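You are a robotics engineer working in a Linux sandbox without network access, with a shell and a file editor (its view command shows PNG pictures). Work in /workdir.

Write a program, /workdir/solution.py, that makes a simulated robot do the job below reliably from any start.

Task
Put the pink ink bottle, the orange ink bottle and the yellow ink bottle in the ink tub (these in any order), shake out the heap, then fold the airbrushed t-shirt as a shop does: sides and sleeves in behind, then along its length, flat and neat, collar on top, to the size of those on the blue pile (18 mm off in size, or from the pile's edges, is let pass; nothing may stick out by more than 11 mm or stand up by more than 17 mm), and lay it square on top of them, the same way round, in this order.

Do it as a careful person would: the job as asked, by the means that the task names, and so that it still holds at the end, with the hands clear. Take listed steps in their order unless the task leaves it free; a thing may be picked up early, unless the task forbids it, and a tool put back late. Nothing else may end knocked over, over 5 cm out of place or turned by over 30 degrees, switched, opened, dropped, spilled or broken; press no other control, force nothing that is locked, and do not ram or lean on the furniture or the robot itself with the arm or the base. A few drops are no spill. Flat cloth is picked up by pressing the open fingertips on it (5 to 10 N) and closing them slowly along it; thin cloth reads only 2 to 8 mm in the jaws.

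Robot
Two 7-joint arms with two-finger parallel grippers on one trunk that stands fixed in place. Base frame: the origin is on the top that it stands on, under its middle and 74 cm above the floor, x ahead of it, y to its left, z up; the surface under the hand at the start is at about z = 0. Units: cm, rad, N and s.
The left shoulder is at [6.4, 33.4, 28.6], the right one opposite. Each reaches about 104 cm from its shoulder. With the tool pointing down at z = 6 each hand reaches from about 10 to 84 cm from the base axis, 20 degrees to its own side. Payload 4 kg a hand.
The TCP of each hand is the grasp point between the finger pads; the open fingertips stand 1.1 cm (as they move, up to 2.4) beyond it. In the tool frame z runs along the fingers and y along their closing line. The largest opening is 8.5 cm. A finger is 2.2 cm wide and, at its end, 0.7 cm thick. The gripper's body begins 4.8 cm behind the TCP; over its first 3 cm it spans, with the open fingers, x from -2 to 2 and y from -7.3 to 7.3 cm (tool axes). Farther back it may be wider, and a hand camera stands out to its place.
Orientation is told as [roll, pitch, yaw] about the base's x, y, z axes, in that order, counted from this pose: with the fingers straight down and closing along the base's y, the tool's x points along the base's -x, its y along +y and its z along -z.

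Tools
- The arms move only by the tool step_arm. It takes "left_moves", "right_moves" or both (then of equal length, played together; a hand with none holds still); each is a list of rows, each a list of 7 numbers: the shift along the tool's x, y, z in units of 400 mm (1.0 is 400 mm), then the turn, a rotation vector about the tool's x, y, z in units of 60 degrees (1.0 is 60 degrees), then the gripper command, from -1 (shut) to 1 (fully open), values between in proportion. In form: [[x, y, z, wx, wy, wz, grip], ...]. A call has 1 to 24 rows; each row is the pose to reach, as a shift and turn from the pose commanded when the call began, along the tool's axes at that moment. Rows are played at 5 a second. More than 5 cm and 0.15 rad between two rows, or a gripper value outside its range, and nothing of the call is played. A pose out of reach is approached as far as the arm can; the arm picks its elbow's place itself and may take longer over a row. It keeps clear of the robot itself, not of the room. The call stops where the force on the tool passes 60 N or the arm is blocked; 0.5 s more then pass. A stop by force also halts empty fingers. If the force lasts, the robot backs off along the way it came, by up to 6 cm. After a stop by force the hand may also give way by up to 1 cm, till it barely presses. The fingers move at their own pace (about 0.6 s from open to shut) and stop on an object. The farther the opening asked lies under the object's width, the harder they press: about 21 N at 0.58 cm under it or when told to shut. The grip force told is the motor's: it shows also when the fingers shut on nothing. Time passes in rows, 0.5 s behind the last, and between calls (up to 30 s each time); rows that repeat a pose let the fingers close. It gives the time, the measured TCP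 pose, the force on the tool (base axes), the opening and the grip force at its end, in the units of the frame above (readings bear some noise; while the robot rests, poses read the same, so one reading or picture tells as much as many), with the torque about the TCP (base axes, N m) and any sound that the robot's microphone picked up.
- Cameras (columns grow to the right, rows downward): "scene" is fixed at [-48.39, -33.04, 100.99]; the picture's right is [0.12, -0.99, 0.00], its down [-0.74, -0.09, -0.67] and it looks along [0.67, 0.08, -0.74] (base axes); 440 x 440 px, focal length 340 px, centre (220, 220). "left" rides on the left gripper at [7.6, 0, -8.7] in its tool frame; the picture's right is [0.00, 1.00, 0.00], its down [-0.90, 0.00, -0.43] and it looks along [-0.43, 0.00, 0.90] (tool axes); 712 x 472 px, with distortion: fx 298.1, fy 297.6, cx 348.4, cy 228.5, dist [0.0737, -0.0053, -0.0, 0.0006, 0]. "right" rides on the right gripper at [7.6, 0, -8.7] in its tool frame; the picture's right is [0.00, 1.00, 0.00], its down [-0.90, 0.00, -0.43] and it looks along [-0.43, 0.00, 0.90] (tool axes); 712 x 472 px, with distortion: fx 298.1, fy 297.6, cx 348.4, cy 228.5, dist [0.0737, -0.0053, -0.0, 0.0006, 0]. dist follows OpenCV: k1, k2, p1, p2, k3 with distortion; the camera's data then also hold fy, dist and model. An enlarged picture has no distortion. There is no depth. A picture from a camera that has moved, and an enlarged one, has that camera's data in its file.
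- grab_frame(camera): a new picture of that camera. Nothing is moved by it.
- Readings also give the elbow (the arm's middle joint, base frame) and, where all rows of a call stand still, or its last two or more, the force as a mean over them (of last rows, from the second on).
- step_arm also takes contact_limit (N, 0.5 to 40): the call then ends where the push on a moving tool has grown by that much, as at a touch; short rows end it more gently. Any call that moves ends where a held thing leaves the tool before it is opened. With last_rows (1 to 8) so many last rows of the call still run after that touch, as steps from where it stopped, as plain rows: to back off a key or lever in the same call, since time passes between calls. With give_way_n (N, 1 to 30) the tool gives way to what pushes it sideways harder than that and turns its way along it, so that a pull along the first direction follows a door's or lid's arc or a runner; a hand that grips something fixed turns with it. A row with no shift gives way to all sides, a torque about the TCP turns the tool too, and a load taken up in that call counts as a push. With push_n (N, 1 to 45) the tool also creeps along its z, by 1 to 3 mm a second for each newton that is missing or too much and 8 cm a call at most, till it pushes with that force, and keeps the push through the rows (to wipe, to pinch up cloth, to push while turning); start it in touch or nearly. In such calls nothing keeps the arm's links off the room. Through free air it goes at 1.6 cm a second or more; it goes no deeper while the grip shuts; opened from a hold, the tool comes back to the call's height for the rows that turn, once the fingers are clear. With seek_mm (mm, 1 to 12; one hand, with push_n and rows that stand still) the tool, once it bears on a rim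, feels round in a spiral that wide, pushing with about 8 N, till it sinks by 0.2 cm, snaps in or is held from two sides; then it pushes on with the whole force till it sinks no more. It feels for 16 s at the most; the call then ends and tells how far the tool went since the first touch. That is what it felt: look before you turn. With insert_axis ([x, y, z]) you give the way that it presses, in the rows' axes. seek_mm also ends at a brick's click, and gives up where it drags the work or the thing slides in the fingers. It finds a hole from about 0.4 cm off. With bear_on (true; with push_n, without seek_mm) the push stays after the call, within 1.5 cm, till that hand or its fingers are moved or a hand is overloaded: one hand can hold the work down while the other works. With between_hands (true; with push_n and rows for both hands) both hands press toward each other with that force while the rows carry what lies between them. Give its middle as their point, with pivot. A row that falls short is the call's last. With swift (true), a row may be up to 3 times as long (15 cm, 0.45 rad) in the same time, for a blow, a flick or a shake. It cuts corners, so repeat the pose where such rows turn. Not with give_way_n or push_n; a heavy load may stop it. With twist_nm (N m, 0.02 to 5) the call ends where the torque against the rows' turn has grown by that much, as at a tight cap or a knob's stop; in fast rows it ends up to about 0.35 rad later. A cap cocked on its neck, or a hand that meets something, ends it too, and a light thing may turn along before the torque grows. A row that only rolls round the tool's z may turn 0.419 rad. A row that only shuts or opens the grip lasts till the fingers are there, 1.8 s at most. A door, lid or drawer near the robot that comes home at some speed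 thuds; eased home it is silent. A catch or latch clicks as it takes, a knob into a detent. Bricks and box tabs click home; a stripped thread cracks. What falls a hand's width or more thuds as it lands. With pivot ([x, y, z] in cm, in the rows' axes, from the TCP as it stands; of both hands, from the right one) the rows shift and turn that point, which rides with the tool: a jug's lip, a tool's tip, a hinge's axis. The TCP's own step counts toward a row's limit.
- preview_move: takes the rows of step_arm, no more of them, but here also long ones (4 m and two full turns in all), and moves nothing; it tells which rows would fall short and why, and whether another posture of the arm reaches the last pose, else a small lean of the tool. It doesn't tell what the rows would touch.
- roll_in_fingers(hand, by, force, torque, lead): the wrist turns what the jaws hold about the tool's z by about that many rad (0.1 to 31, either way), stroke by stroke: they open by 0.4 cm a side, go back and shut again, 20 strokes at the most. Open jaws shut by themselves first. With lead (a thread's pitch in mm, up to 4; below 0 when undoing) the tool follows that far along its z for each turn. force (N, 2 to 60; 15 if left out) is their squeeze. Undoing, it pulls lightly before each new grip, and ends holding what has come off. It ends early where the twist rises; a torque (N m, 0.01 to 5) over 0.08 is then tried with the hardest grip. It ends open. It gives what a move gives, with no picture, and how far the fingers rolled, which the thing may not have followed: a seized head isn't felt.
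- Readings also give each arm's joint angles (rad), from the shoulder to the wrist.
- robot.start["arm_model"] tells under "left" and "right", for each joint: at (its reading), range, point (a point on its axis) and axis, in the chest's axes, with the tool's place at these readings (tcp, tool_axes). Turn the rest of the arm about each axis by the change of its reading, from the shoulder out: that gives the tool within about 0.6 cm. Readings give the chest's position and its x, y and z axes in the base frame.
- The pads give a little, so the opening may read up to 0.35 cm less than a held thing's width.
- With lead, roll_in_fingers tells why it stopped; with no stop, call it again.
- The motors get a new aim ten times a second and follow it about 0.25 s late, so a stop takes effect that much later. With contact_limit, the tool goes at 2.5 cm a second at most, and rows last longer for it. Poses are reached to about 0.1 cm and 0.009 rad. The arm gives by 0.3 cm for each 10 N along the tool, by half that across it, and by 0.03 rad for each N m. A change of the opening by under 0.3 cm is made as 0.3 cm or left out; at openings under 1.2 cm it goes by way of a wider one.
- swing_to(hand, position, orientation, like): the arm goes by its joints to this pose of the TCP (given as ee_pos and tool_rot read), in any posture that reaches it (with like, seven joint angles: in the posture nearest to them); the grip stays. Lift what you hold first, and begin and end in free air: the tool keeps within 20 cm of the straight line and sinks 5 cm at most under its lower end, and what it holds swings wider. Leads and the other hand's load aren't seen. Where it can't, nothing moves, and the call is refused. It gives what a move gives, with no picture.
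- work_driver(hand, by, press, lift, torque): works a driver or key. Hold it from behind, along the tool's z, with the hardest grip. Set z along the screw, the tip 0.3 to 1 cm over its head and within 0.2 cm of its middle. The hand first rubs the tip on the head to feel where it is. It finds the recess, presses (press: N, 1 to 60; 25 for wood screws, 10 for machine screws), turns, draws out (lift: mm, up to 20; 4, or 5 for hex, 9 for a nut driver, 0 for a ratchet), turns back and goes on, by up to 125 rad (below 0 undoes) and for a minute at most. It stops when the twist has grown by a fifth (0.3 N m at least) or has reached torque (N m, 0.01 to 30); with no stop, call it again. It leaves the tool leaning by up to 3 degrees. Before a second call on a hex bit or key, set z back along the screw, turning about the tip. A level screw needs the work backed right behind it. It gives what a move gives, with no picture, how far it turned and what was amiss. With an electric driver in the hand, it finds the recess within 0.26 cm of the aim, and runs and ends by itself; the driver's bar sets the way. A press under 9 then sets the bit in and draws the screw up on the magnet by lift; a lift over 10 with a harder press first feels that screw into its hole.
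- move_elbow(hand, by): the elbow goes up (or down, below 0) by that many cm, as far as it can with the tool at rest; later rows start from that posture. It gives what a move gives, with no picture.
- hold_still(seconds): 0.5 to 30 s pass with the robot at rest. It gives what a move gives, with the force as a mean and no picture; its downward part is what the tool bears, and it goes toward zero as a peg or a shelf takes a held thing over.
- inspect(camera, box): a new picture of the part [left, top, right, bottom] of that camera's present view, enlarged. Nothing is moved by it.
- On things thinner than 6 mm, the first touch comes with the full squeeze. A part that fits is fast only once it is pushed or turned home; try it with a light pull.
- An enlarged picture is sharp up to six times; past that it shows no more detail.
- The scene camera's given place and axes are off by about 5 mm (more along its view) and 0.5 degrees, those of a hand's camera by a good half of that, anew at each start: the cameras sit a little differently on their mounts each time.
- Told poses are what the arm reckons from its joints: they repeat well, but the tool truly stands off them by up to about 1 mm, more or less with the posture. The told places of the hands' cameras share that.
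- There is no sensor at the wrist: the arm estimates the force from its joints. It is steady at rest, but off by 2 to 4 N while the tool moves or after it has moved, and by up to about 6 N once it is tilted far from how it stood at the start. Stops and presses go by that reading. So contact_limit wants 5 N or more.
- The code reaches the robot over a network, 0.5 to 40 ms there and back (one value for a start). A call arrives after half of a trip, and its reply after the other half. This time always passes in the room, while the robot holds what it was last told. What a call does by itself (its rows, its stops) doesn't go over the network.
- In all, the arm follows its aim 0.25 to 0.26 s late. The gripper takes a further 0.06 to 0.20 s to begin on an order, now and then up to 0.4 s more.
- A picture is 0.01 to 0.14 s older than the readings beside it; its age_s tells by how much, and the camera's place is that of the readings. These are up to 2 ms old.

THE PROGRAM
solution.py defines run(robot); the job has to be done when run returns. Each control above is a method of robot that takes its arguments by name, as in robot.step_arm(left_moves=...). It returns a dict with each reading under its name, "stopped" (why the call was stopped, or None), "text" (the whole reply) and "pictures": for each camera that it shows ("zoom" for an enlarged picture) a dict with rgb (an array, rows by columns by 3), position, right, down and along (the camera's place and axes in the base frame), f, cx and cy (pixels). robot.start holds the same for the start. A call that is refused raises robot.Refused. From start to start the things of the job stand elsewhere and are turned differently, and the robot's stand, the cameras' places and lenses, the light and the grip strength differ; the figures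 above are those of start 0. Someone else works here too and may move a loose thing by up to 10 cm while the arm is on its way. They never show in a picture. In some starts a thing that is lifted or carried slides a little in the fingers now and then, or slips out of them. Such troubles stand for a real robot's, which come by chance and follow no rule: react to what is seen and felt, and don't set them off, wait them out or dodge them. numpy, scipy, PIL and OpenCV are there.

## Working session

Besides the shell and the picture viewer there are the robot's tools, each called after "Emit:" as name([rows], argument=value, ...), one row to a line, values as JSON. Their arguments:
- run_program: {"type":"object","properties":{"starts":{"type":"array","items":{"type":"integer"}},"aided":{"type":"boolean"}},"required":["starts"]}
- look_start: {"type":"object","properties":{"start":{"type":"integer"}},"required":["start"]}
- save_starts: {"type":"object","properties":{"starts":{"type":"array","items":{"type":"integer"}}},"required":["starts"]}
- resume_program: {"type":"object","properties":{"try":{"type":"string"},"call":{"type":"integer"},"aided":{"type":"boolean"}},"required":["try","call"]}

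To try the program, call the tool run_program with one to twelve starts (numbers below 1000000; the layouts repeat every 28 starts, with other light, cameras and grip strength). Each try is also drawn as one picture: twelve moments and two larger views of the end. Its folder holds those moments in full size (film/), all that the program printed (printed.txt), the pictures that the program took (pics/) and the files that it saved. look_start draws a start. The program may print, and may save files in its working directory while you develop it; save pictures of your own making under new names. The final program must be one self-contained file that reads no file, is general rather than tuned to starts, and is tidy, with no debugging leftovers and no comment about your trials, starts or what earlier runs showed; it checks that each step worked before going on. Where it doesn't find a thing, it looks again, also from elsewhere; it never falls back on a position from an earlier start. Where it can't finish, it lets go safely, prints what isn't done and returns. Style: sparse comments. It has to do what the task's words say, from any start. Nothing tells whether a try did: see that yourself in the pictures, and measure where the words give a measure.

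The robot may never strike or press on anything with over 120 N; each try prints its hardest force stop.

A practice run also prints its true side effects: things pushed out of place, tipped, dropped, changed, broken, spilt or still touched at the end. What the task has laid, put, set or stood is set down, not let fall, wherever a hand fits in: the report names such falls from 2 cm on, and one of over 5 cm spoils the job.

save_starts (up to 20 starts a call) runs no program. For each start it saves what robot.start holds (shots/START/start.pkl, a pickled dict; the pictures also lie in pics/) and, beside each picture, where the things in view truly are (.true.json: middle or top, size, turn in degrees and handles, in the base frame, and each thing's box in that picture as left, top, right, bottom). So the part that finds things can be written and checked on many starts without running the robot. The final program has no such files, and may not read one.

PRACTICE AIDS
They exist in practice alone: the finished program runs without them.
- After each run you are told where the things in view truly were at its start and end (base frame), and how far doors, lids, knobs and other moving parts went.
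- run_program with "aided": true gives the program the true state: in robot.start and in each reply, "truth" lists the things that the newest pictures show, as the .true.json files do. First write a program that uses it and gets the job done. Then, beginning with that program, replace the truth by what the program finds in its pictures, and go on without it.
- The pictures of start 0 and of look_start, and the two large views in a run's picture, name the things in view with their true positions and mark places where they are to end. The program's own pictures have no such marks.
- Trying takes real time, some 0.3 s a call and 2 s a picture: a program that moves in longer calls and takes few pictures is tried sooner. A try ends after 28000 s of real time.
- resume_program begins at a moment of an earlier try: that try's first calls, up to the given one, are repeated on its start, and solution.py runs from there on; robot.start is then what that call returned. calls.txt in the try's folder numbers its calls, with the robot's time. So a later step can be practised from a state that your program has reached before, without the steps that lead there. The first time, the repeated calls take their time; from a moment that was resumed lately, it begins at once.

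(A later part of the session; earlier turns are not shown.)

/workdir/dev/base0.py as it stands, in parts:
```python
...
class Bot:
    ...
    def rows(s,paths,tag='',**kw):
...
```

Emit:
run_program(starts=[0,17,24,14,8,2,1,5,4,3,20,13], aided=true)

```text
start 0: the program ran to its end; ended at 483 s after 200 calls; force stops 0; side effects: none; picture: runs/008_start0/film.png
truly, at the start (base frame, cm): pink ink bottle middle [2.4, -17.3, 5.0], turned -85.0 degrees; ink tub inside top [16.1, 0.3, 0.4], turned -78.0 degrees; orange ink bottle middle [9.7, -15.6, 5.0], turned -109.0 degrees; yellow ink bottle middle [24.4, -16.6, 5.0], turned -80.0 degrees; airbrushed t-shirt middle [49.1, -79.4, 3.2], its own corners (two of the hem, then the upper outer ends) [[53.5, -83.7, 0.2], [48.9, -77.7, 0.1], [49.9, -68.2, 0.8], [55.6, -75.8, 1.3]], the middle of its top edge [50.1, -67.3, 0.4], 19% lying open; polishing cloth middle [54.2, -10.0, 2.0], its own corners [[54.3, -11.1, 0.1], [58.7, -0.9, 0.1], [56.5, -2.0, 3.8], [45.2, -23.0, 0.1]], 29% lying open
truly, at the end (base frame, cm): pink ink bottle middle [17.9, 4.4, 15.3], turned 177.0 degrees; ink tub inside top [16.1, 0.3, 0.4], turned -78.0 degrees; orange ink bottle middle [19.1, -2.5, 5.4], turned -99.0 degrees; yellow ink bottle middle [17.8, 4.3, 5.4], turned -80.0 degrees; airbrushed t-shirt middle [27.4, 35.6, 0.6], its own corners (two of the hem, then the upper outer ends) [[32.2, 27.5, 0.2], [25.9, 5.5, 0.4], [52.2, 32.4, 0.5], [10.7, 54.8, 0.4]], the middle of its top edge [33.6, 53.5, 0.2], 64% lying open
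Looking for the bottle again: stopped in row 3 (right hand): the held thing left the tool; the commanded pose is now the measured one
time up

start 17: the program ran to its end; ended at 485 s after 207 calls; force stops 0; side effects: none; picture: runs/008_start17/film.png
truly, at the start (base frame, cm): pink ink bottle middle [1.3, -24.2, 5.0], turned -93.0 degrees; orange ink bottle middle [14.8, -29.4, 5.0], turned -109.0 degrees; yellow ink bottle middle [23.5, -23.5, 5.0], turned -73.0 degrees; airbrushed t-shirt middle [49.7, -81.9, 3.2], its own corners (two of the hem, then the upper outer ends) [[52.7, -87.3, 0.2], [50.0, -80.2, 0.1], [53.5, -71.4, 0.8], [57.0, -80.2, 1.3]], the middle of its top edge [53.9, -70.5, 0.4], 19% lying open; polishing cloth middle [54.2, -20.0, 2.0], its own corners [[54.3, -21.1, 0.1], [58.7, -10.9, 0.1], [56.5, -12.0, 3.8], [45.2, -33.0, 0.1]], 29% lying open
truly, at the end (base frame, cm): pink ink bottle middle [16.3, -14.6, 5.4], turned 152.0 degrees; orange ink bottle middle [18.4, -8.2, 5.4], turned -70.0 degrees; yellow ink bottle middle [12.5, -9.5, 5.4], turned -82.0 degrees; airbrushed t-shirt middle [33.1, 31.9, 0.6], its own corners (two of the hem, then the upper outer ends) [[16.5, 6.7, 1.7], [49.1, 7.5, 0.9], [55.9, 46.1, 0.1], [28.7, 43.5, 0.1]], the middle of its top edge [28.9, 53.1, 0.2], 80% lying open
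time up

start 24: the program ran to its end; ended at 562 s after 233 calls; force stops 0; side effects: none; picture: runs/008_start24/film.png
truly, at the start (base frame, cm): pink ink bottle middle [28.6, -13.3, 5.0], turned 35.0 degrees; ink tub inside top [13.2, -17.6, 0.4], turned 52.0 degrees; orange ink bottle middle [25.0, -8.2, 5.0], turned 24.0 degrees; yellow ink bottle middle [16.5, -1.3, 5.0], turned 59.0 degrees; airbrushed t-shirt middle [42.4, 62.4, 3.2], its own corners (two of the hem, then the upper outer ends) [[43.8, 68.4, 0.2], [41.0, 61.3, 0.1], [32.4, 57.2, 0.8], [35.9, 66.1, 1.3]], the middle of its top edge [31.6, 56.9, 0.4], 19% lying open; folded t-shirt middle [66.2, 34.1, 3.1], turned 56.0 degrees; folded t-shirt middle [64.5, 34.0, 1.0], turned 54.0 degrees
truly, at the end (base frame, cm): pink ink bottle middle [17.4, -16.5, 5.4], turned 23.0 degrees; orange ink bottle middle [11.6, -16.0, 5.4], turned 50.0 degrees; yellow ink bottle middle [13.3, -21.6, 5.4], turned 96.0 degrees; airbrushed t-shirt middle [63.3, 35.8, 6.2], its own corners (two of the hem, then the upper outer ends) [[53.7, 33.5, 4.4], [59.0, 39.7, 4.3], [57.9, 45.5, 4.1], [50.5, 34.9, 3.1]], the middle of its top edge [56.2, 41.5, 10.0], 23% lying open; ink tub middle [13.2, -17.6, 2.3], turned 52.0 degrees
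placed

start 14: the program ran to its end; ended at 642 s after 272 calls; force stops 0; side effects: none; picture: runs/008_start14/film.png
truly, at the start (base frame, cm): pink ink bottle middle [39.5, -15.6, 5.0], turned 42.0 degrees; ink tub inside top [18.2, -18.8, 0.4], turned 46.0 degrees; orange ink bottle middle [31.0, -7.1, 5.0], turned 84.0 degrees; yellow ink bottle middle [23.0, -4.1, 5.0], turned 39.0 degrees; airbrushed t-shirt middle [52.0, 58.7, 3.2], its own corners (two of the hem, then the upper outer ends) [[51.6, 64.9, 0.2], [50.9, 57.3, 0.1], [43.8, 51.0, 0.8], [44.7, 60.5, 1.3]], the middle of its top edge [43.1, 50.5, 0.4], 19% lying open; folded t-shirt middle [73.4, 35.6, 3.1], turned 49.0 degrees; folded t-shirt middle [72.1, 35.9, 1.0], turned 47.0 degrees; ink tub middle [18.2, -18.8, 2.3], turned 46.0 degrees
truly, at the end (base frame, cm): pink ink bottle middle [22.0, -18.3, 5.4], turned 25.0 degrees; ink tub inside top [18.2, -18.8, 0.4], turned 46.0 degrees; orange ink bottle middle [16.1, -17.1, 5.4], turned 100.0 degrees; yellow ink bottle middle [17.3, -23.0, 5.4], turned 175.0 degrees; airbrushed t-shirt middle [80.9, 31.7, 4.9], its own corners (two of the hem, then the upper outer ends) [[79.8, 28.7, 4.4], [78.4, 31.0, 4.5], [81.7, 32.1, 5.1], [82.1, 25.9, 1.4]], the middle of its top edge [68.5, 40.9, 4.3], 26% lying open
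placed

start 8: the program ran to its end; ended at 466 s after 210 calls; force stops 0; side effects: none; picture: runs/008_start8/film.png
truly, at the start (base frame, cm): pink ink bottle middle [10.4, -11.3, 5.0], turned -115.0 degrees; ink tub inside top [19.1, 6.6, 0.4], turned -96.0 degrees; orange ink bottle middle [18.5, -13.2, 5.0], turned -112.0 degrees; yellow ink bottle middle [29.0, -12.3, 5.0], turned -120.0 degrees; airbrushed t-shirt middle [57.2, -70.4, 3.2], its own corners (two of the hem, then the upper outer ends) [[61.4, -74.9, 0.2], [57.1, -68.7, 0.1], [58.5, -59.3, 0.8], [63.9, -67.1, 1.3]], the middle of its top edge [58.7, -58.4, 0.4], 19% lying open; folded t-shirt middle [17.4, -69.9, 3.1], turned -87.0 degrees; polishing cloth middle [59.2, -5.0, 2.0], its own corners [[59.3, -6.1, 0.1], [63.7, 4.1, 0.1], [61.5, 3.0, 3.8], [50.2, -18.0, 0.1]], 29% lying open; folded t-shirt middle [18.4, -69.3, 1.0], turned -90.0 degrees
truly, at the end (base frame, cm): pink ink bottle middle [16.6, 7.1, 5.4], turned -49.0 degrees; ink tub inside top [19.1, 6.6, 0.4], turned -96.0 degrees; orange ink bottle middle [20.9, 3.2, 5.4], turned -115.0 degrees; yellow ink bottle middle [21.9, 9.6, 5.4], turned -112.0 degrees; airbrushed t-shirt middle [40.0, 2.9, 1.3], its own corners (two of the hem, then the upper outer ends) [[24.9, -18.0, 0.2], [32.1, -6.6, 0.2], [47.1, 16.0, 0.1], [39.8, 10.4, 0.1]], the middle of its top edge [47.5, 15.3, 0.5], 39% lying open; ink tub middle [19.1, 6.6, 2.3], turned -96.0 degrees; polishing cloth middle [59.2, -5.0, 2.0], its own corners [[59.3, -6.1, 0.1], [63.7, 4.1, 0.1], [61.5, 3.0, 3.8], [50.2, -18.0, 0.1]], 29% lying open; saddle bridge middle [18.6, -17.5, -31.3], turned -90.0 degrees; hardware board middle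 [28.1, -23.5, -32.4], turned -90.0 degrees
time up

start 2: the program ran to its end; ended at 515 s after 219 calls; force stops 0; side effects: none; picture: runs/008_start2/film.png
truly, at the start (base frame, cm): pink ink bottle middle [23.6, -7.6, 5.0], turned 51.0 degrees; ink tub inside top [7.8, -12.3, 0.4], turned 53.0 degrees; orange ink bottle middle [19.9, -1.8, 5.0], turned 51.0 degrees; yellow ink bottle middle [8.8, 3.7, 5.0], turned 35.0 degrees; airbrushed t-shirt middle [41.5, 64.9, 3.2], its own corners (two of the hem, then the upper outer ends) [[42.7, 71.0, 0.2], [40.1, 63.9, 0.1], [31.7, 59.5, 0.8], [34.8, 68.4, 1.3]], the middle of its top edge [30.9, 59.1, 0.4], 19% lying open; folded t-shirt middle [61.4, 36.4, 3.1], turned 40.0 degrees
truly, at the end (base frame, cm): pink ink bottle middle [11.5, -11.3, 5.4], turned 31.0 degrees; ink tub inside top [7.8, -12.3, 0.4], turned 53.0 degrees; orange ink bottle middle [7.2, -17.0, 5.4], turned 166.0 degrees; yellow ink bottle middle [5.4, -10.9, 5.4], turned -31.0 degrees; airbrushed t-shirt middle [59.5, 39.0, 5.3], its own corners (two of the hem, then the upper outer ends) [[49.9, 44.1, 1.3], [53.2, 47.9, 3.0], [63.8, 54.0, 0.1], [46.5, 41.2, 2.7]], the middle of its top edge [55.6, 47.8, 7.2], 29% lying open
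placed

start 1: the program ran to its end; ended at 419 s after 178 calls; force stops 0; side effects: none; picture: runs/008_start1/film.png
truly, at the start (base frame, cm): pink ink bottle middle [6.7, -20.0, 5.0], turned -115.0 degrees; ink tub inside top [20.4, -5.1, 0.4], turned -57.0 degrees; orange ink bottle middle [19.4, -21.4, 5.0], turned -106.0 degrees; yellow ink bottle middle [25.5, -20.4, 5.0], turned -106.0 degrees; airbrushed t-shirt middle [58.0, -77.7, 3.2], its own corners (two of the hem, then the upper outer ends) [[62.6, -81.8, 0.2], [57.8, -75.9, 0.1], [58.4, -66.4, 0.8], [64.4, -73.8, 1.3]], the middle of its top edge [58.5, -65.5, 0.4], 19% lying open; polishing cloth middle [59.2, -15.0, 2.0], its own corners [[59.3, -16.1, 0.1], [63.7, -5.9, 0.1], [61.5, -7.0, 3.8], [50.2, -28.0, 0.1]], 29% lying open; folded t-shirt middle [21.9, -79.9, 3.1], turned -89.0 degrees; folded t-shirt middle [22.8, -79.5, 1.0], turned -92.0 degrees; ink tub middle [20.4, -5.1, 2.3], turned -57.0 degrees
truly, at the end (base frame, cm): pink ink bottle middle [17.9, -6.2, 5.4], turned 61.0 degrees; ink tub inside top [20.4, -5.1, 0.4], turned -57.0 degrees; orange ink bottle middle [24.4, -6.3, 5.4], turned -176.0 degrees; yellow ink bottle middle [20.7, -0.8, 5.4], turned -147.0 degrees; airbrushed t-shirt middle [26.4, -79.6, 5.3], its own corners (two of the hem, then the upper outer ends) [[34.9, -68.6, 0.5], [34.2, -90.5, 0.2], [36.9, -83.5, 0.5], [35.4, -76.6, 2.4]], the middle of its top edge [34.3, -79.9, 3.9], 26% lying open
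placed

start 5: the program ran to its end; ended at 423 s after 183 calls; force stops 0; side effects: none; picture: runs/008_start5/film.png
truly, at the start (base frame, cm): pink ink bottle middle [9.4, -10.9, 5.0], turned -70.0 degrees; ink tub inside top [19.9, 3.9, 0.4], turned -92.0 degrees; orange ink bottle middle [19.4, -14.4, 5.0], turned -121.0 degrees; yellow ink bottle middle [27.6, -11.3, 5.0], turned -114.0 degrees; airbrushed t-shirt middle [46.7, -73.3, 3.2], its own corners (two of the hem, then the upper outer ends) [[49.4, -78.9, 0.2], [47.1, -71.7, 0.1], [51.3, -63.1, 0.8], [54.1, -72.1, 1.3]], the middle of its top edge [51.7, -62.3, 0.4], 19% lying open; polishing cloth middle [59.2, -5.0, 2.0], its own corners [[59.3, -6.1, 0.1], [63.7, 4.1, 0.1], [61.5, 3.0, 3.8], [50.2, -18.0, 0.1]], 29% lying open; ink tub middle [19.9, 3.9, 2.3], turned -92.0 degrees; folded t-shirt middle [22.5, -71.0, 3.1], turned -93.0 degrees; folded t-shirt middle [23.4, -71.0, 1.0], turned -96.0 degrees
truly, at the end (base frame, cm): pink ink bottle middle [17.4, 4.3, 5.4], turned 8.0 degrees; ink tub inside top [19.9, 3.9, 0.4], turned -92.0 degrees; orange ink bottle middle [22.2, 0.8, 5.4], turned -108.0 degrees; yellow ink bottle middle [22.4, 7.4, 5.4], turned -91.0 degrees; airbrushed t-shirt middle [26.4, -71.7, 5.8], its own corners (two of the hem, then the upper outer ends) [[35.8, -64.6, 2.6], [35.7, -77.9, 0.1], [36.4, -75.1, 0.1], [36.1, -67.3, 2.5]], the middle of its top edge [34.4, -70.1, 2.6], 24% lying open
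placed

start 4: the program ran to its end; ended at 345 s after 152 calls; force stops 0; side effects: none; picture: runs/008_start4/film.png
truly, at the start (base frame, cm): pink ink bottle middle [10.2, -19.2, 5.0], turned -94.0 degrees; ink tub inside top [17.8, -4.9, 0.4], turned -108.0 degrees; orange ink bottle middle [17.2, -23.9, 5.0], turned -76.0 degrees; yellow ink bottle middle [26.5, -18.2, 5.0], turned -95.0 degrees; airbrushed t-shirt middle [55.2, -78.5, 3.2], its own corners (two of the hem, then the upper outer ends) [[60.1, -82.3, 0.2], [54.9, -76.8, 0.1], [54.9, -67.3, 0.8], [61.4, -74.2, 1.3]], the middle of its top edge [54.9, -66.4, 0.4], 19% lying open; polishing cloth middle [59.2, -15.0, 2.0], its own corners [[59.3, -16.1, 0.1], [63.7, -5.9, 0.1], [61.5, -7.0, 3.8], [50.2, -28.0, 0.1]], 29% lying open; folded t-shirt middle [21.6, -80.4, 3.1], turned -88.0 degrees; folded t-shirt middle [22.6, -79.8, 1.0], turned -90.0 degrees
truly, at the end (base frame, cm): pink ink bottle middle [19.2, -8.8, 5.4], turned -121.0 degrees; ink tub inside top [17.8, -4.9, 0.4], turned -108.0 degrees; orange ink bottle middle [15.0, -4.2, 5.4], turned -110.0 degrees; yellow ink bottle middle [21.1, -2.4, 5.4], turned -94.0 degrees; airbrushed t-shirt middle [26.0, -79.6, 6.0], its own corners (two of the hem, then the upper outer ends) [[35.0, -71.7, 2.5], [30.3, -76.0, 4.3], [36.5, -81.8, 0.5], [35.0, -74.3, 2.9]], the middle of its top edge [35.4, -78.7, 7.7], 22% lying open
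placed

start 3: the program ran to its end; ended at 452 s after 183 calls; force stops 1, the hardest at 60 N; side effects: none; picture: runs/008_start3/film.png
truly, at the start (base frame, cm): pink ink bottle middle [42.7, 20.0, 5.0], turned 73.0 degrees; ink tub inside top [30.3, 7.0, 0.4], turned 100.0 degrees; orange ink bottle middle [33.2, 22.0, 5.0], turned 127.0 degrees; yellow ink bottle middle [25.9, 19.5, 5.0], turned 97.0 degrees; airbrushed t-shirt middle [-7.6, 85.6, 3.2], its own corners (two of the hem, then the upper outer ends) [[-12.0, 89.9, 0.2], [-7.5, 83.9, 0.1], [-8.4, 74.4, 0.8], [-14.2, 81.9, 1.3]], the middle of its top edge [-8.5, 73.5, 0.4], 19% lying open; ink tub middle [30.3, 7.0, 2.3], turned 100.0 degrees; folded t-shirt middle [33.0, 81.1, 3.1], turned 83.0 degrees; folded t-shirt middle [32.1, 81.4, 1.0], turned 81.0 degrees
truly, at the end (base frame, cm): pink ink bottle middle [7.2, -8.0, 1.8], turned 56.0 degrees; ink tub inside top [26.3, 8.9, 0.4], turned 86.0 degrees; orange ink bottle middle [30.8, 10.7, 2.2], turned 176.0 degrees; yellow ink bottle middle [5.4, 13.3, 1.8], turned -54.0 degrees; airbrushed t-shirt middle [20.0, 39.8, 0.8], its own corners (two of the hem, then the upper outer ends) [[15.7, 10.9, 0.8], [31.3, 32.0, 1.1], [14.8, 64.1, 0.5], [34.2, 27.7, 0.1]], the middle of its top edge [30.5, 54.0, 0.2], 49% lying open; folded t-shirt middle [33.0, 81.1, 3.1], turned 83.0 degrees; folded t-shirt middle [32.1, 81.4, 1.0], turned 81.0 degrees
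time up

start 20: the program ran to its end; ended at 586 s after 246 calls; force stops 0; side effects: none; picture: runs/008_start20/film.png
truly, at the start (base frame, cm): pink ink bottle middle [44.3, 22.1, 5.0], turned 84.0 degrees; ink tub inside top [29.6, 4.8, 0.4], turned 95.0 degrees; orange ink bottle middle [30.0, 20.1, 5.0], turned 89.0 degrees; yellow ink bottle middle [21.5, 19.6, 5.0], turned 107.0 degrees; airbrushed t-shirt middle [4.6, 83.7, 3.2], its own corners (two of the hem, then the upper outer ends) [[1.9, 89.2, 0.2], [4.2, 82.0, 0.1], [0.1, 73.4, 0.8], [-2.8, 82.4, 1.3]], the middle of its top edge [-0.3, 72.6, 0.4], 19% lying open; ink tub middle [29.6, 4.8, 2.3], turned 95.0 degrees; folded t-shirt middle [29.0, 83.7, 3.1], turned 89.0 degrees
truly, at the end (base frame, cm): pink ink bottle middle [32.3, 1.5, 5.4], turned 50.0 degrees; ink tub inside top [29.7, 4.8, 0.4], turned 95.0 degrees; orange ink bottle middle [31.5, 8.4, 5.4], turned 75.0 degrees; yellow ink bottle middle [26.9, 4.5, 5.4], turned 41.0 degrees; airbrushed t-shirt middle [24.4, 84.2, 6.2], its own corners (two of the hem, then the upper outer ends) [[18.9, 71.9, 3.1], [20.0, 86.3, 6.5], [17.2, 86.9, 4.5], [15.0, 80.6, 0.1]], the middle of its top edge [14.2, 84.6, 3.1], 24% lying open
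placed

start 13: the program ran to its end; ended at 519 s after 216 calls; force stops 0; side effects: none; picture: runs/008_start13/film.png
truly, at the start (base frame, cm): pink ink bottle middle [41.2, 22.3, 5.0], turned 52.0 degrees; ink tub inside top [30.1, 7.1, 0.4], turned 84.0 degrees; orange ink bottle middle [31.7, 24.2, 5.0], turned 60.0 degrees; yellow ink bottle middle [21.9, 20.8, 5.0], turned 125.0 degrees; airbrushed t-shirt middle [-7.6, 77.2, 3.2], its own corners (two of the hem, then the upper outer ends) [[-13.1, 80.1, 0.2], [-7.0, 75.6, 0.1], [-5.2, 66.2, 0.8], [-12.9, 71.8, 1.3]], the middle of its top edge [-5.1, 65.3, 0.4], 19% lying open; ink tub middle [30.1, 7.1, 2.3], turned 84.0 degrees
truly, at the end (base frame, cm): pink ink bottle middle [32.3, 3.4, 5.4], turned 21.0 degrees; orange ink bottle middle [27.6, 7.5, 5.4], turned 29.0 degrees; yellow ink bottle middle [32.9, 10.2, 5.4], turned 109.0 degrees; airbrushed t-shirt middle [28.4, 80.7, 5.9], its own corners (two of the hem, then the upper outer ends) [[25.3, 80.6, 4.3], [27.2, 90.6, 4.3], [21.3, 88.3, 0.5], [17.5, 76.7, 0.9]], the middle of its top edge [20.7, 83.8, 4.6], 23% lying open
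placed
```

```bash
cd /workdir; cat > dev/folds.py <<'EOF'
import sys,glob,cv2,numpy as np
# folds.py run out height starts...
run,out,H=sys.argv[1],sys.argv[2],int(sys.argv[3]); pats=sys.argv[4].split(','); rows=[]
for s in sys.argv[5:]:
    fs=[f for f in sorted(glob.glob(f'runs/{run}_start{s}/x*.png')) if f.split('_')[-1][:-4] in pats]
    ims=[cv2.imread(f) for f in fs]
    if ims: rows.append(np.hstack([cv2.resize(i,(int(i.shape[1]*H/i.shape[0]),H),interpolation=cv2.INTER_AREA) for i in ims]))
W=max(r.shape[1] for r in rows); cv2.imwrite(out,np.vstack([np.pad(r,((0,0),(0,W-r.shape[1]),(0,0))) for r in rows]))
EOF
python dev/folds.py 008 /tmp/f1.png 380 f0,f1,f2,f3,end 24 14 2 1; python dev/folds.py 008 /tmp/f2.png 380 f0,f1,f2,f3,end 5 4 20 13; for s in 0 17 24 14 8 2 1 5 4 3 20 13; do echo "== $s: $(grep -E '## (R=[0-9]+ (did|trouble|fold1|fold2|half|move)|fold tr|OPEN|BOTTLES)' runs/008_start$s/log.txt | cut -c4-60 | sed -E 's/(fold1|fold2|half|move) .*/\1/' | tr '\n' ';')"; done
```

```text
== 0: BOTTLES DONE R=243 71;R=591 did line;R=870 did line;R=1142 did chord;R=1443 did side;R=1675 did side;R=1941 did side;R=2190 did side;R=2447 did chord;
== 17: BOTTLES DONE R=314 89;R=657 did line;R=917 trouble stopped in row 13 (right hand): the held th;R=1321 did line;R=1688 did line;R=2000 did chord;R=2239 did side;R=2519 did side;
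== 24: BOTTLES DONE R=177 54;R=527 did line;R=860 did chord;R=1146 did line;R=1452 did chord;R=1809 did side;R=2131 did side;OPEN 168;R=2140 fold1;R=2439 fold2;R=2585 half;R=2774 move;
== 14: BOTTLES DONE R=158 50;R=513 did line;R=803 did line;R=1045 did chord;R=1278 did side;R=1544 did side;R=1780 did side;R=2033 did side;R=2370 did chord;R=2600 did side;OPEN 211;R=2606 fold1;R=2746 fold2;R=2866 half;R=3095 move;
== 8: BOTTLES DONE R=131 45;R=490 did line;R=681 did line;R=967 did chord;R=1140 did line;R=1344 did line;R=1585 did chord;R=1878 did side;OPEN 159;R=1885 fold1;R=2096 fold2;fold trouble the shirt cannot be brought to the pile;R=2484 did line;
== 2: BOTTLES DONE R=158 52;R=556 did line;R=825 did line;R=1175 did chord;R=1546 did chord;R=1893 did chord;R=2160 did side;OPEN 156;R=2167 fold1;R=2408 fold2;R=2549 half;R=2716 move;
== 1: BOTTLES DONE R=161 50;R=547 did line;R=833 did line;R=1157 did chord;R=1462 did side;R=1775 did side;OPEN 135;R=1779 fold1;R=2016 fold2;R=2166 move;
== 5: BOTTLES DONE R=155 50;R=445 did line;R=790 did chord;R=1109 did chord;R=1487 did side;OPEN 135;R=1493 fold1;R=1726 fold2;R=1894 move;
== 4: BOTTLES DONE R=147 49;R=530 did line;R=912 did chord;R=1271 did side;OPEN 105;R=1274 fold1;R=1484 fold2;R=1626 move;
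== 3: BOTTLES DONE R=179 57;R=550 did line;R=811 did line;R=1120 did chord;R=1445 did side;R=1736 did chord;R=2066 did side;R=2384 trouble stopped in row 17 (right hand): the force ;
== 20: BOTTLES DONE R=167 53;R=545 did line;R=878 did chord;R=1172 did chord;R=1508 did chord;R=1761 did line;R=2068 did chord;R=2345 did side;R=2611 did side;OPEN 196;R=2613 fold1;R=2761 fold2;R=2884 move;
== 13: BOTTLES DONE R=170 54;R=563 did line;R=838 did line;R=1133 did chord;R=1439 did side;R=1693 did side;R=1973 did side;OPEN 164;R=1976 fold1;R=2230 fold2;R=2398 move;
```

View /tmp/f1.png

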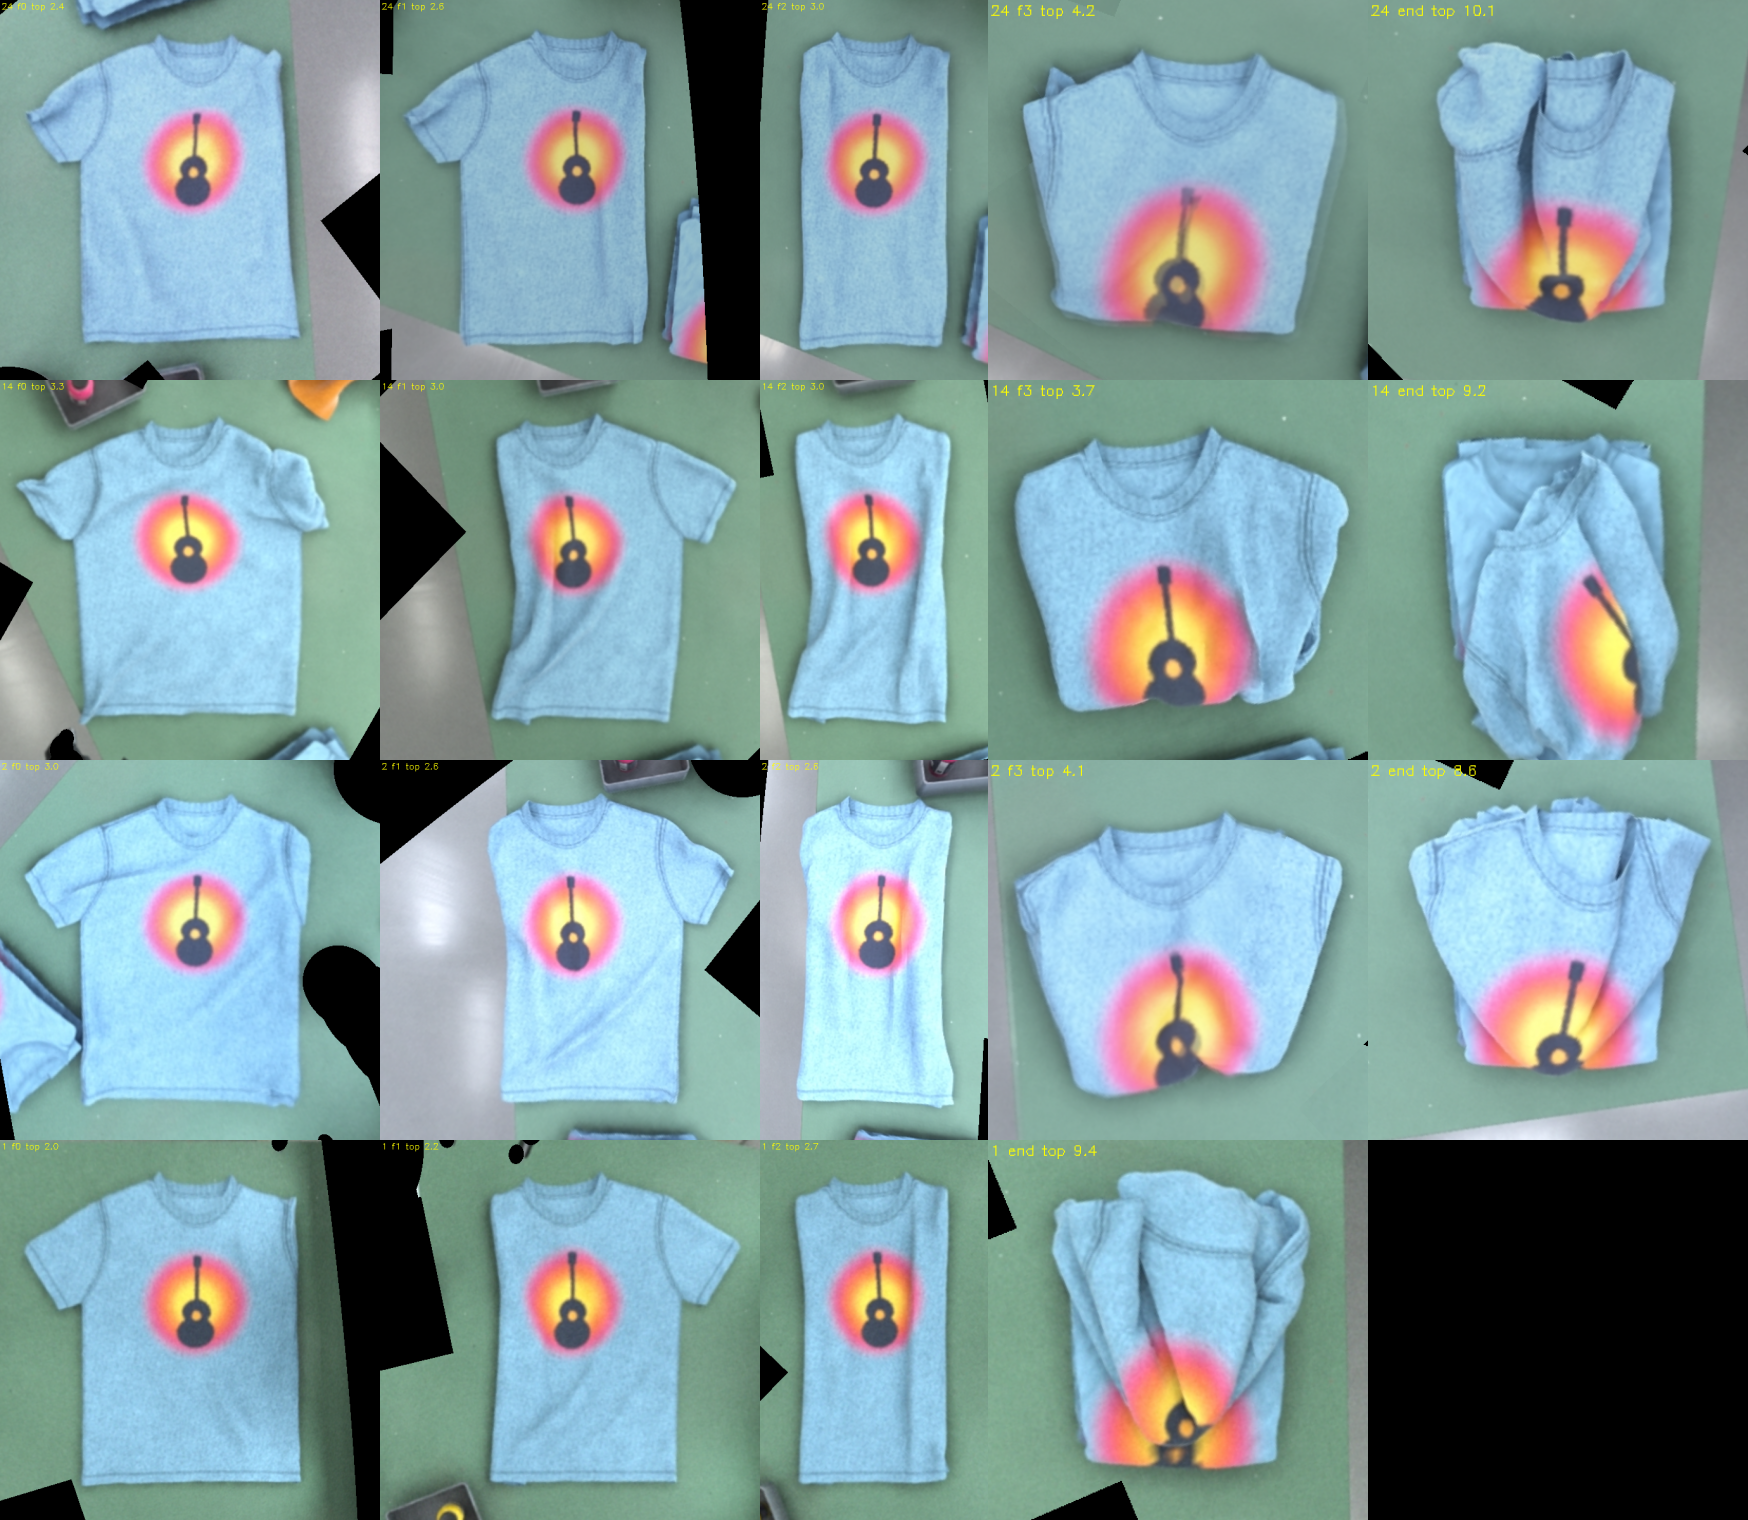

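View /tmp/f2.png

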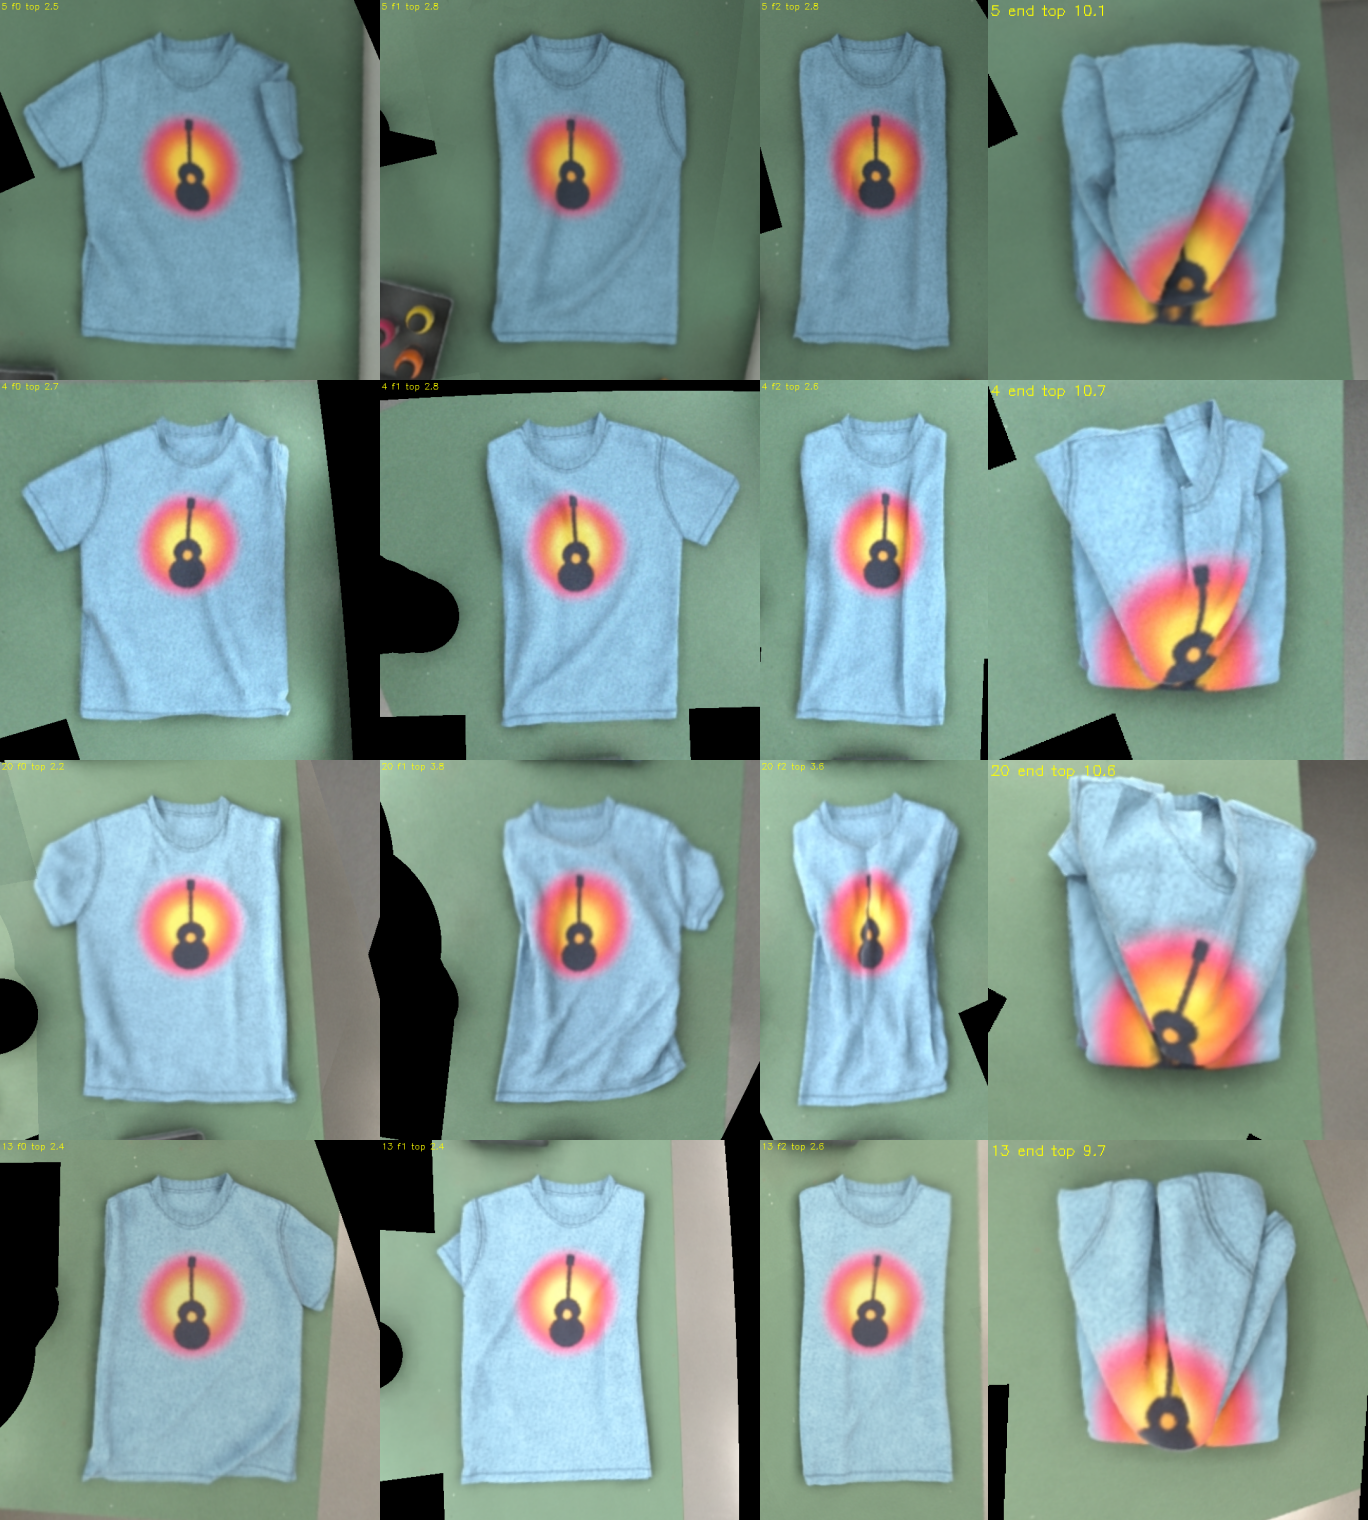

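```bash
cd /workdir && python - <<'EOF'
import glob,cv2,numpy as np
rows=[]
for s in (24,14,2,1):
    fs=sorted(glob.glob(f'runs/008_start{s}/x*_hang.png'))[-4:]
    rows.append(np.hstack([cv2.imread(f) for f in fs]))
cv2.imwrite('/tmp/h.png',np.vstack(rows))
rows=[]
for s in (24,2,1,13):
    fs=sorted(glob.glob(f'runs/008_start{s}/x*_endraw*.png'))
    rows.append(np.hstack([cv2.imread(f) for f in fs]))
cv2.imwrite('/tmp/h2.png',np.vstack(rows[:3]))
EOF
grep -E "## (R=[0-9]+ (measured|half|move|fold)|PLACED|FOLD|LOOK)" runs/008_start24/log.txt | tail -14 | cut -c1-700; tail -60 runs/008_start24/log.txt | grep -v '##' | cut -c1-200
```

```text
## R=2140 fold1 -2.474182438538712 [46.63 24.56  1.13] 41.0 41.4000000000048 {'right': array([ 33.34, -19.18,   2.22,   0.72,  -0.  ,  -0.  ,   4.  ]), 'left': array([64.49,  8.08,  2.22, -2.42,  0.  ,  0.  ,  4.  ])}
## LOOK 16 call 186 area 1484 score 100 print 139 frame [63.56  6.42 -3.57] {'own_corners': [[57.3, -7.9, 0.7], [65.0, 14.7, 0.7], [27.8, 20.5, 0.1], [21.9, -0.6, 0.7]], 'neck': [20.6, 27.0, 0.2], 'lies_open': 0.79, 'top_z': 2.6, 'size': None}
## FOLD1 186
## R=2439 fold points [array([57.93, -2.02]), array([19.01, 15.06])]
## R=2439 fold2 4.501056365795138 0.01602251407129453 -12.460506566604122 {'right': array([57.93, -2.02,  2.22, -0.41, -0.  ,  0.  ,  4.  ]), 'left': array([19.46, 14.86,  2.36, -0.41, -0.21,  0.09,  4.  ])}
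## LOOK 19 call 201 area 1118 score 58 print 113 frame [67.03 12.99  2.72] {'own_corners': [[60.7, -0.3, 0.2], [64.8, 14.5, 0.8], [27.6, 20.6, 0.1], [30.9, 21.4, 1.6]], 'neck': [20.4, 26.1, 0.2], 'lies_open': 0.59, 'top_z': 3.0, 'size': None}
## R=2582 measured [42.22 17.53 -3.55] [48.53 23.36] taper 0.5074671669793744 out 0.6320711345533923
## FOLD2 201
## R=2585 half 11.003756172523541 [56.53  6.17  5.85] 28.0 {'left': array([46.36, 25.85,  2.39,  1.16, -0.  , -0.  ,  4.  ]), 'right': array([39.  ,  8.81,  2.39,  1.16, -0.  , -0.  ,  4.  ])}
## LOOK 22 call 217 area 657 score 37 print 100 frame [77.25 -5.02 -3.85] {'own_corners': [[32.3, 2.6, 0.2], [42.3, 23.2, 1.2], [42.9, 12.7, 0.5], [38.8, 6.6, 1.2]], 'neck': [35.4, 15.0, 0.2], 'lies_open': 0.35, 'top_z': 4.2, 'size': None}
## R=2766 measured [45.88  9.79  9.1 ] [25.23 27.17] taper 10.46117647058825 out 1.6374712574579888
## FOLD3 217
## R=2774 move edge 4.741182018243474 [73.38 29.02  5.65] -0.30738320935955876 {'left': array([56.5 ,  6.18,  2.39, -1.9 ,  0.  ,  0.  ,  4.  ])}
## PLACED 231 {'name': 'airbrushed t-shirt', 'centre': [63.3, 35.8, 6.2], 'corners': [[67.2, 24.5, 5.7], [76.5, 30.8, 5.8], [64.1, 48.6, 4.3], [49.3, 34.3, 3.1]], 'top_z': 10.1, 'own_corners': [[53.7, 33.5, 4.4], [59.0, 39.7, 4.3], [57.9, 45.5, 4.1], [50.5, 34.9, 3.1]], 'lies_open': 0.23, 'neck': [56.2, 41.5, 10.0]} [] [65.87 34.55  2.51] [23.45 21.19]
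[187 t=461.8 R=2445] step 14  |r [57.85, -1.94, 11.04] F[1.1, -1.7, 0.7] w4.0 
[188 t=464.1 R=2448] swin  {'hand': 'right'} |r [57.89, -1.93, 11.2] F[0.1, -0.5, 0.6] w4.0 
[189 t=467.3 R=2452] step 13  |l [19.42, 14.99, 11.36] F[0.3, 1.3, 1.6] w4.0 
[190 t=468.5 R=2457] step 3  |l [19.5, 14.95, 2.96] F[-1.6, -0.1, 1.0] w4.0 |r [58.0, -2.03, 2.79] F[0.9, -1.9, 0.4] w4.0 
[191 t=471.1 R=2488] step 8  |l [20.4, 16.6, 2.76] F[-0.5, 0.5, 17.2] w0.43 |r [58.92, -0.15, 2.69] F[-0.5, -0.8, 8.9] w0.36 
[192 t=471.9 R=2498] step 1  |l [20.33, 16.74, 3.82] F[0.0, 1.9, -0.2] w0.4 |r [58.71, -0.22, 3.62] F[-0.3, -1.0, 0.5] w0.36 
[193 t=474.4 R=2524] step 10  |l [26.0, 29.62, 18.59] F[0.9, 1.0, -0.5] w0.4 |r [64.34, 12.5, 18.43] F[1.5, -1.0, 0.1] w0.36 
[194 t=474.4 R=2526] grab  {'camera': 'scene'} 
[195 t=477.6 R=2554] step 13  |l [20.47, 17.0, 3.11] F[-0.8, 2.5, 5.6] w0.4 |r [58.9, 0.1, 3.05] F[1.5, -1.8, 1.2] w0.36 
[196 t=479.9 R=2569] step 6  |l [19.55, 15.02, 11.84] F[0.3, 0.1, 0.1] w8.5 |r [57.92, -1.95, 11.75] F[0.2, -1.4, 1.7] w8.53 
[197 t=482.9 R=2573] step 6  |r [56.93, -22.68, 25.82] F[0.4, -2.9, 0.4] w8.53 
[198 t=485.3 R=2576] swin  {'hand': 'right'} |r [56.93, -22.68, 25.93] F[0.4, -2.6, 0.1] w8.53 
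[199 t=488.4 R=2579] step 12  |l [37.32, 19.78, 50.0] F[0.1, 2.0, 0.5] w8.5 
[200 t=488.4 R=2580] grab  {'camera': 'left'} 
[201 t=488.4 R=2581] grab  {'camera': 'scene'} 
[202 t=497.5 R=2594] step 24  |l [46.4, 25.88, 11.37] F[-1.4, 1.0, -0.8] w4.18 
[203 t=500.6 R=2598] step 9  |r [39.11, 8.84, 11.54] F[0.9, -1.4, -0.1] w4.03 
[204 t=500.6 R=2599] grab  {'camera': 'left'} 
[205 t=503.1 R=2613] step 3  |l [46.37, 25.83, 3.03] F[0.3, 0.5, 0.0] w3.89 |r [38.96, 8.87, 3.07] F[2.1, -1.6, 0.1] w4.03 
[206 t=510.5 R=2692] step 8  |l [46.54, 25.86, 2.84] F[0.8, 2.9, 10.0] w0.79 |r [39.1, 9.07, 2.86] F[1.0, -0.9, 8.9] w0.76 
[207 t=511.3 R=2699] step 1  |l [46.34, 25.83, 3.79] F[0.1, 0.9, 1.9] w0.72 |r [38.9, 8.86, 3.85] F[1.3, 0.5, 0.2] w0.72 
[208 t=514.1 R=2717] step 11  |l [34.97, 26.44, 31.77] F[0.4, -0.1, -0.5] w0.68 |r [27.1, 9.62, 31.82] F[1.6, -0.2, 0.1] w0.68 
[209 t=514.1 R=2718] grab  {'camera': 'scene'} 
[210 t=517.6 R=2742] step 14  |l [60.49, 14.53, 3.36] F[-3.1, 2.1, 7.3] w0.79 |r [52.68, -2.15, 3.28] F[-0.5, -0.6, 3.9] w0.72 
[211 t=519.8 R=2754] step 6  |l [62.38, 13.64, 11.86] F[-1.1, 0.4, 0.8] w8.53 |r [54.57, -3.07, 11.82] F[1.7, -1.2, -0.6] w8.53 
[212 t=522.6 R=2757] step 7  |r [37.29, -19.78, 25.96] F[2.1, -1.3, 0.5] w8.53 
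[213 t=524.9 R=2759] step 8  |l [41.51, 8.69, 38.03] F[-0.5, 0.6, -1.7] w8.53 
[214 t=524.9 R=2760] grab  {'camera': 'left'} 
[215 t=524.9 R=2761] grab  {'camera': 'scene'} 
[216 t=528.0 R=2764] step 8  |l [29.59, 8.62, 25.98] F[1.2, 0.7, -1.2] w8.53 
[217 t=528.0 R=2765] grab  {'camera': 'left'} 
[218 t=532.5 R=2770] step 9  |l [57.95, 32.94, 37.98] F[0.7, 1.4, -0.7] w8.53 
[219 t=532.5 R=2772] grab  {'camera': 'left'} 
[220 t=532.5 R=2774] grab  {'camera': 'left'} 
[221 t=537.7 R=2778] step 15  |l [56.56, 6.23, 11.4] F[-1.1, 2.0, 0.1] w4.0 
[222 t=537.7 R=2780] grab  {'camera': 'left'} 
[223 t=538.9 R=2783] step 3  |l [56.61, 6.19, 2.98] F[0.9, 0.7, 1.3] w4.0 
[224 t=546.1 R=2860] step 8  |l [56.6, 6.13, 2.79] F[-1.5, 0.2, 6.2] w0.72 
[225 t=547.3 R=2870] step 1  |l [56.57, 6.22, 3.87] F[1.1, 1.2, 1.7] w0.4 
[226 t=551.4 R=2903] step 14  |l [52.48, 44.41, 29.86] F[-0.6, 0.9, -1.2] w0.4 
[227 t=551.4 R=2904] grab  {'camera': 'scene'} 
[228 t=554.3 R=2928] step 11  |l [73.38, 28.94, 7.43] F[-1.7, 2.4, 3.3] w0.4 
[229 t=557.3 R=2949] step 6  |l [75.16, 27.66, 16.17] F[0.7, 0.1, 0.0] w8.53 
[230 t=559.6 R=2953] step 8  |l [56.93, 43.39, 38.03] F[0.5, 2.1, 1.1] w8.53 
[231 t=559.6 R=2955] grab  {'camera': 'left'} 
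[232 t=562.3 R=2959] step 8  |l [49.06, 33.06, 72.03] F[0.0, -0.4, -1.7] w8.53 
[233 t=562.3 R=2961] grab  {'camera': 'left'} 
```

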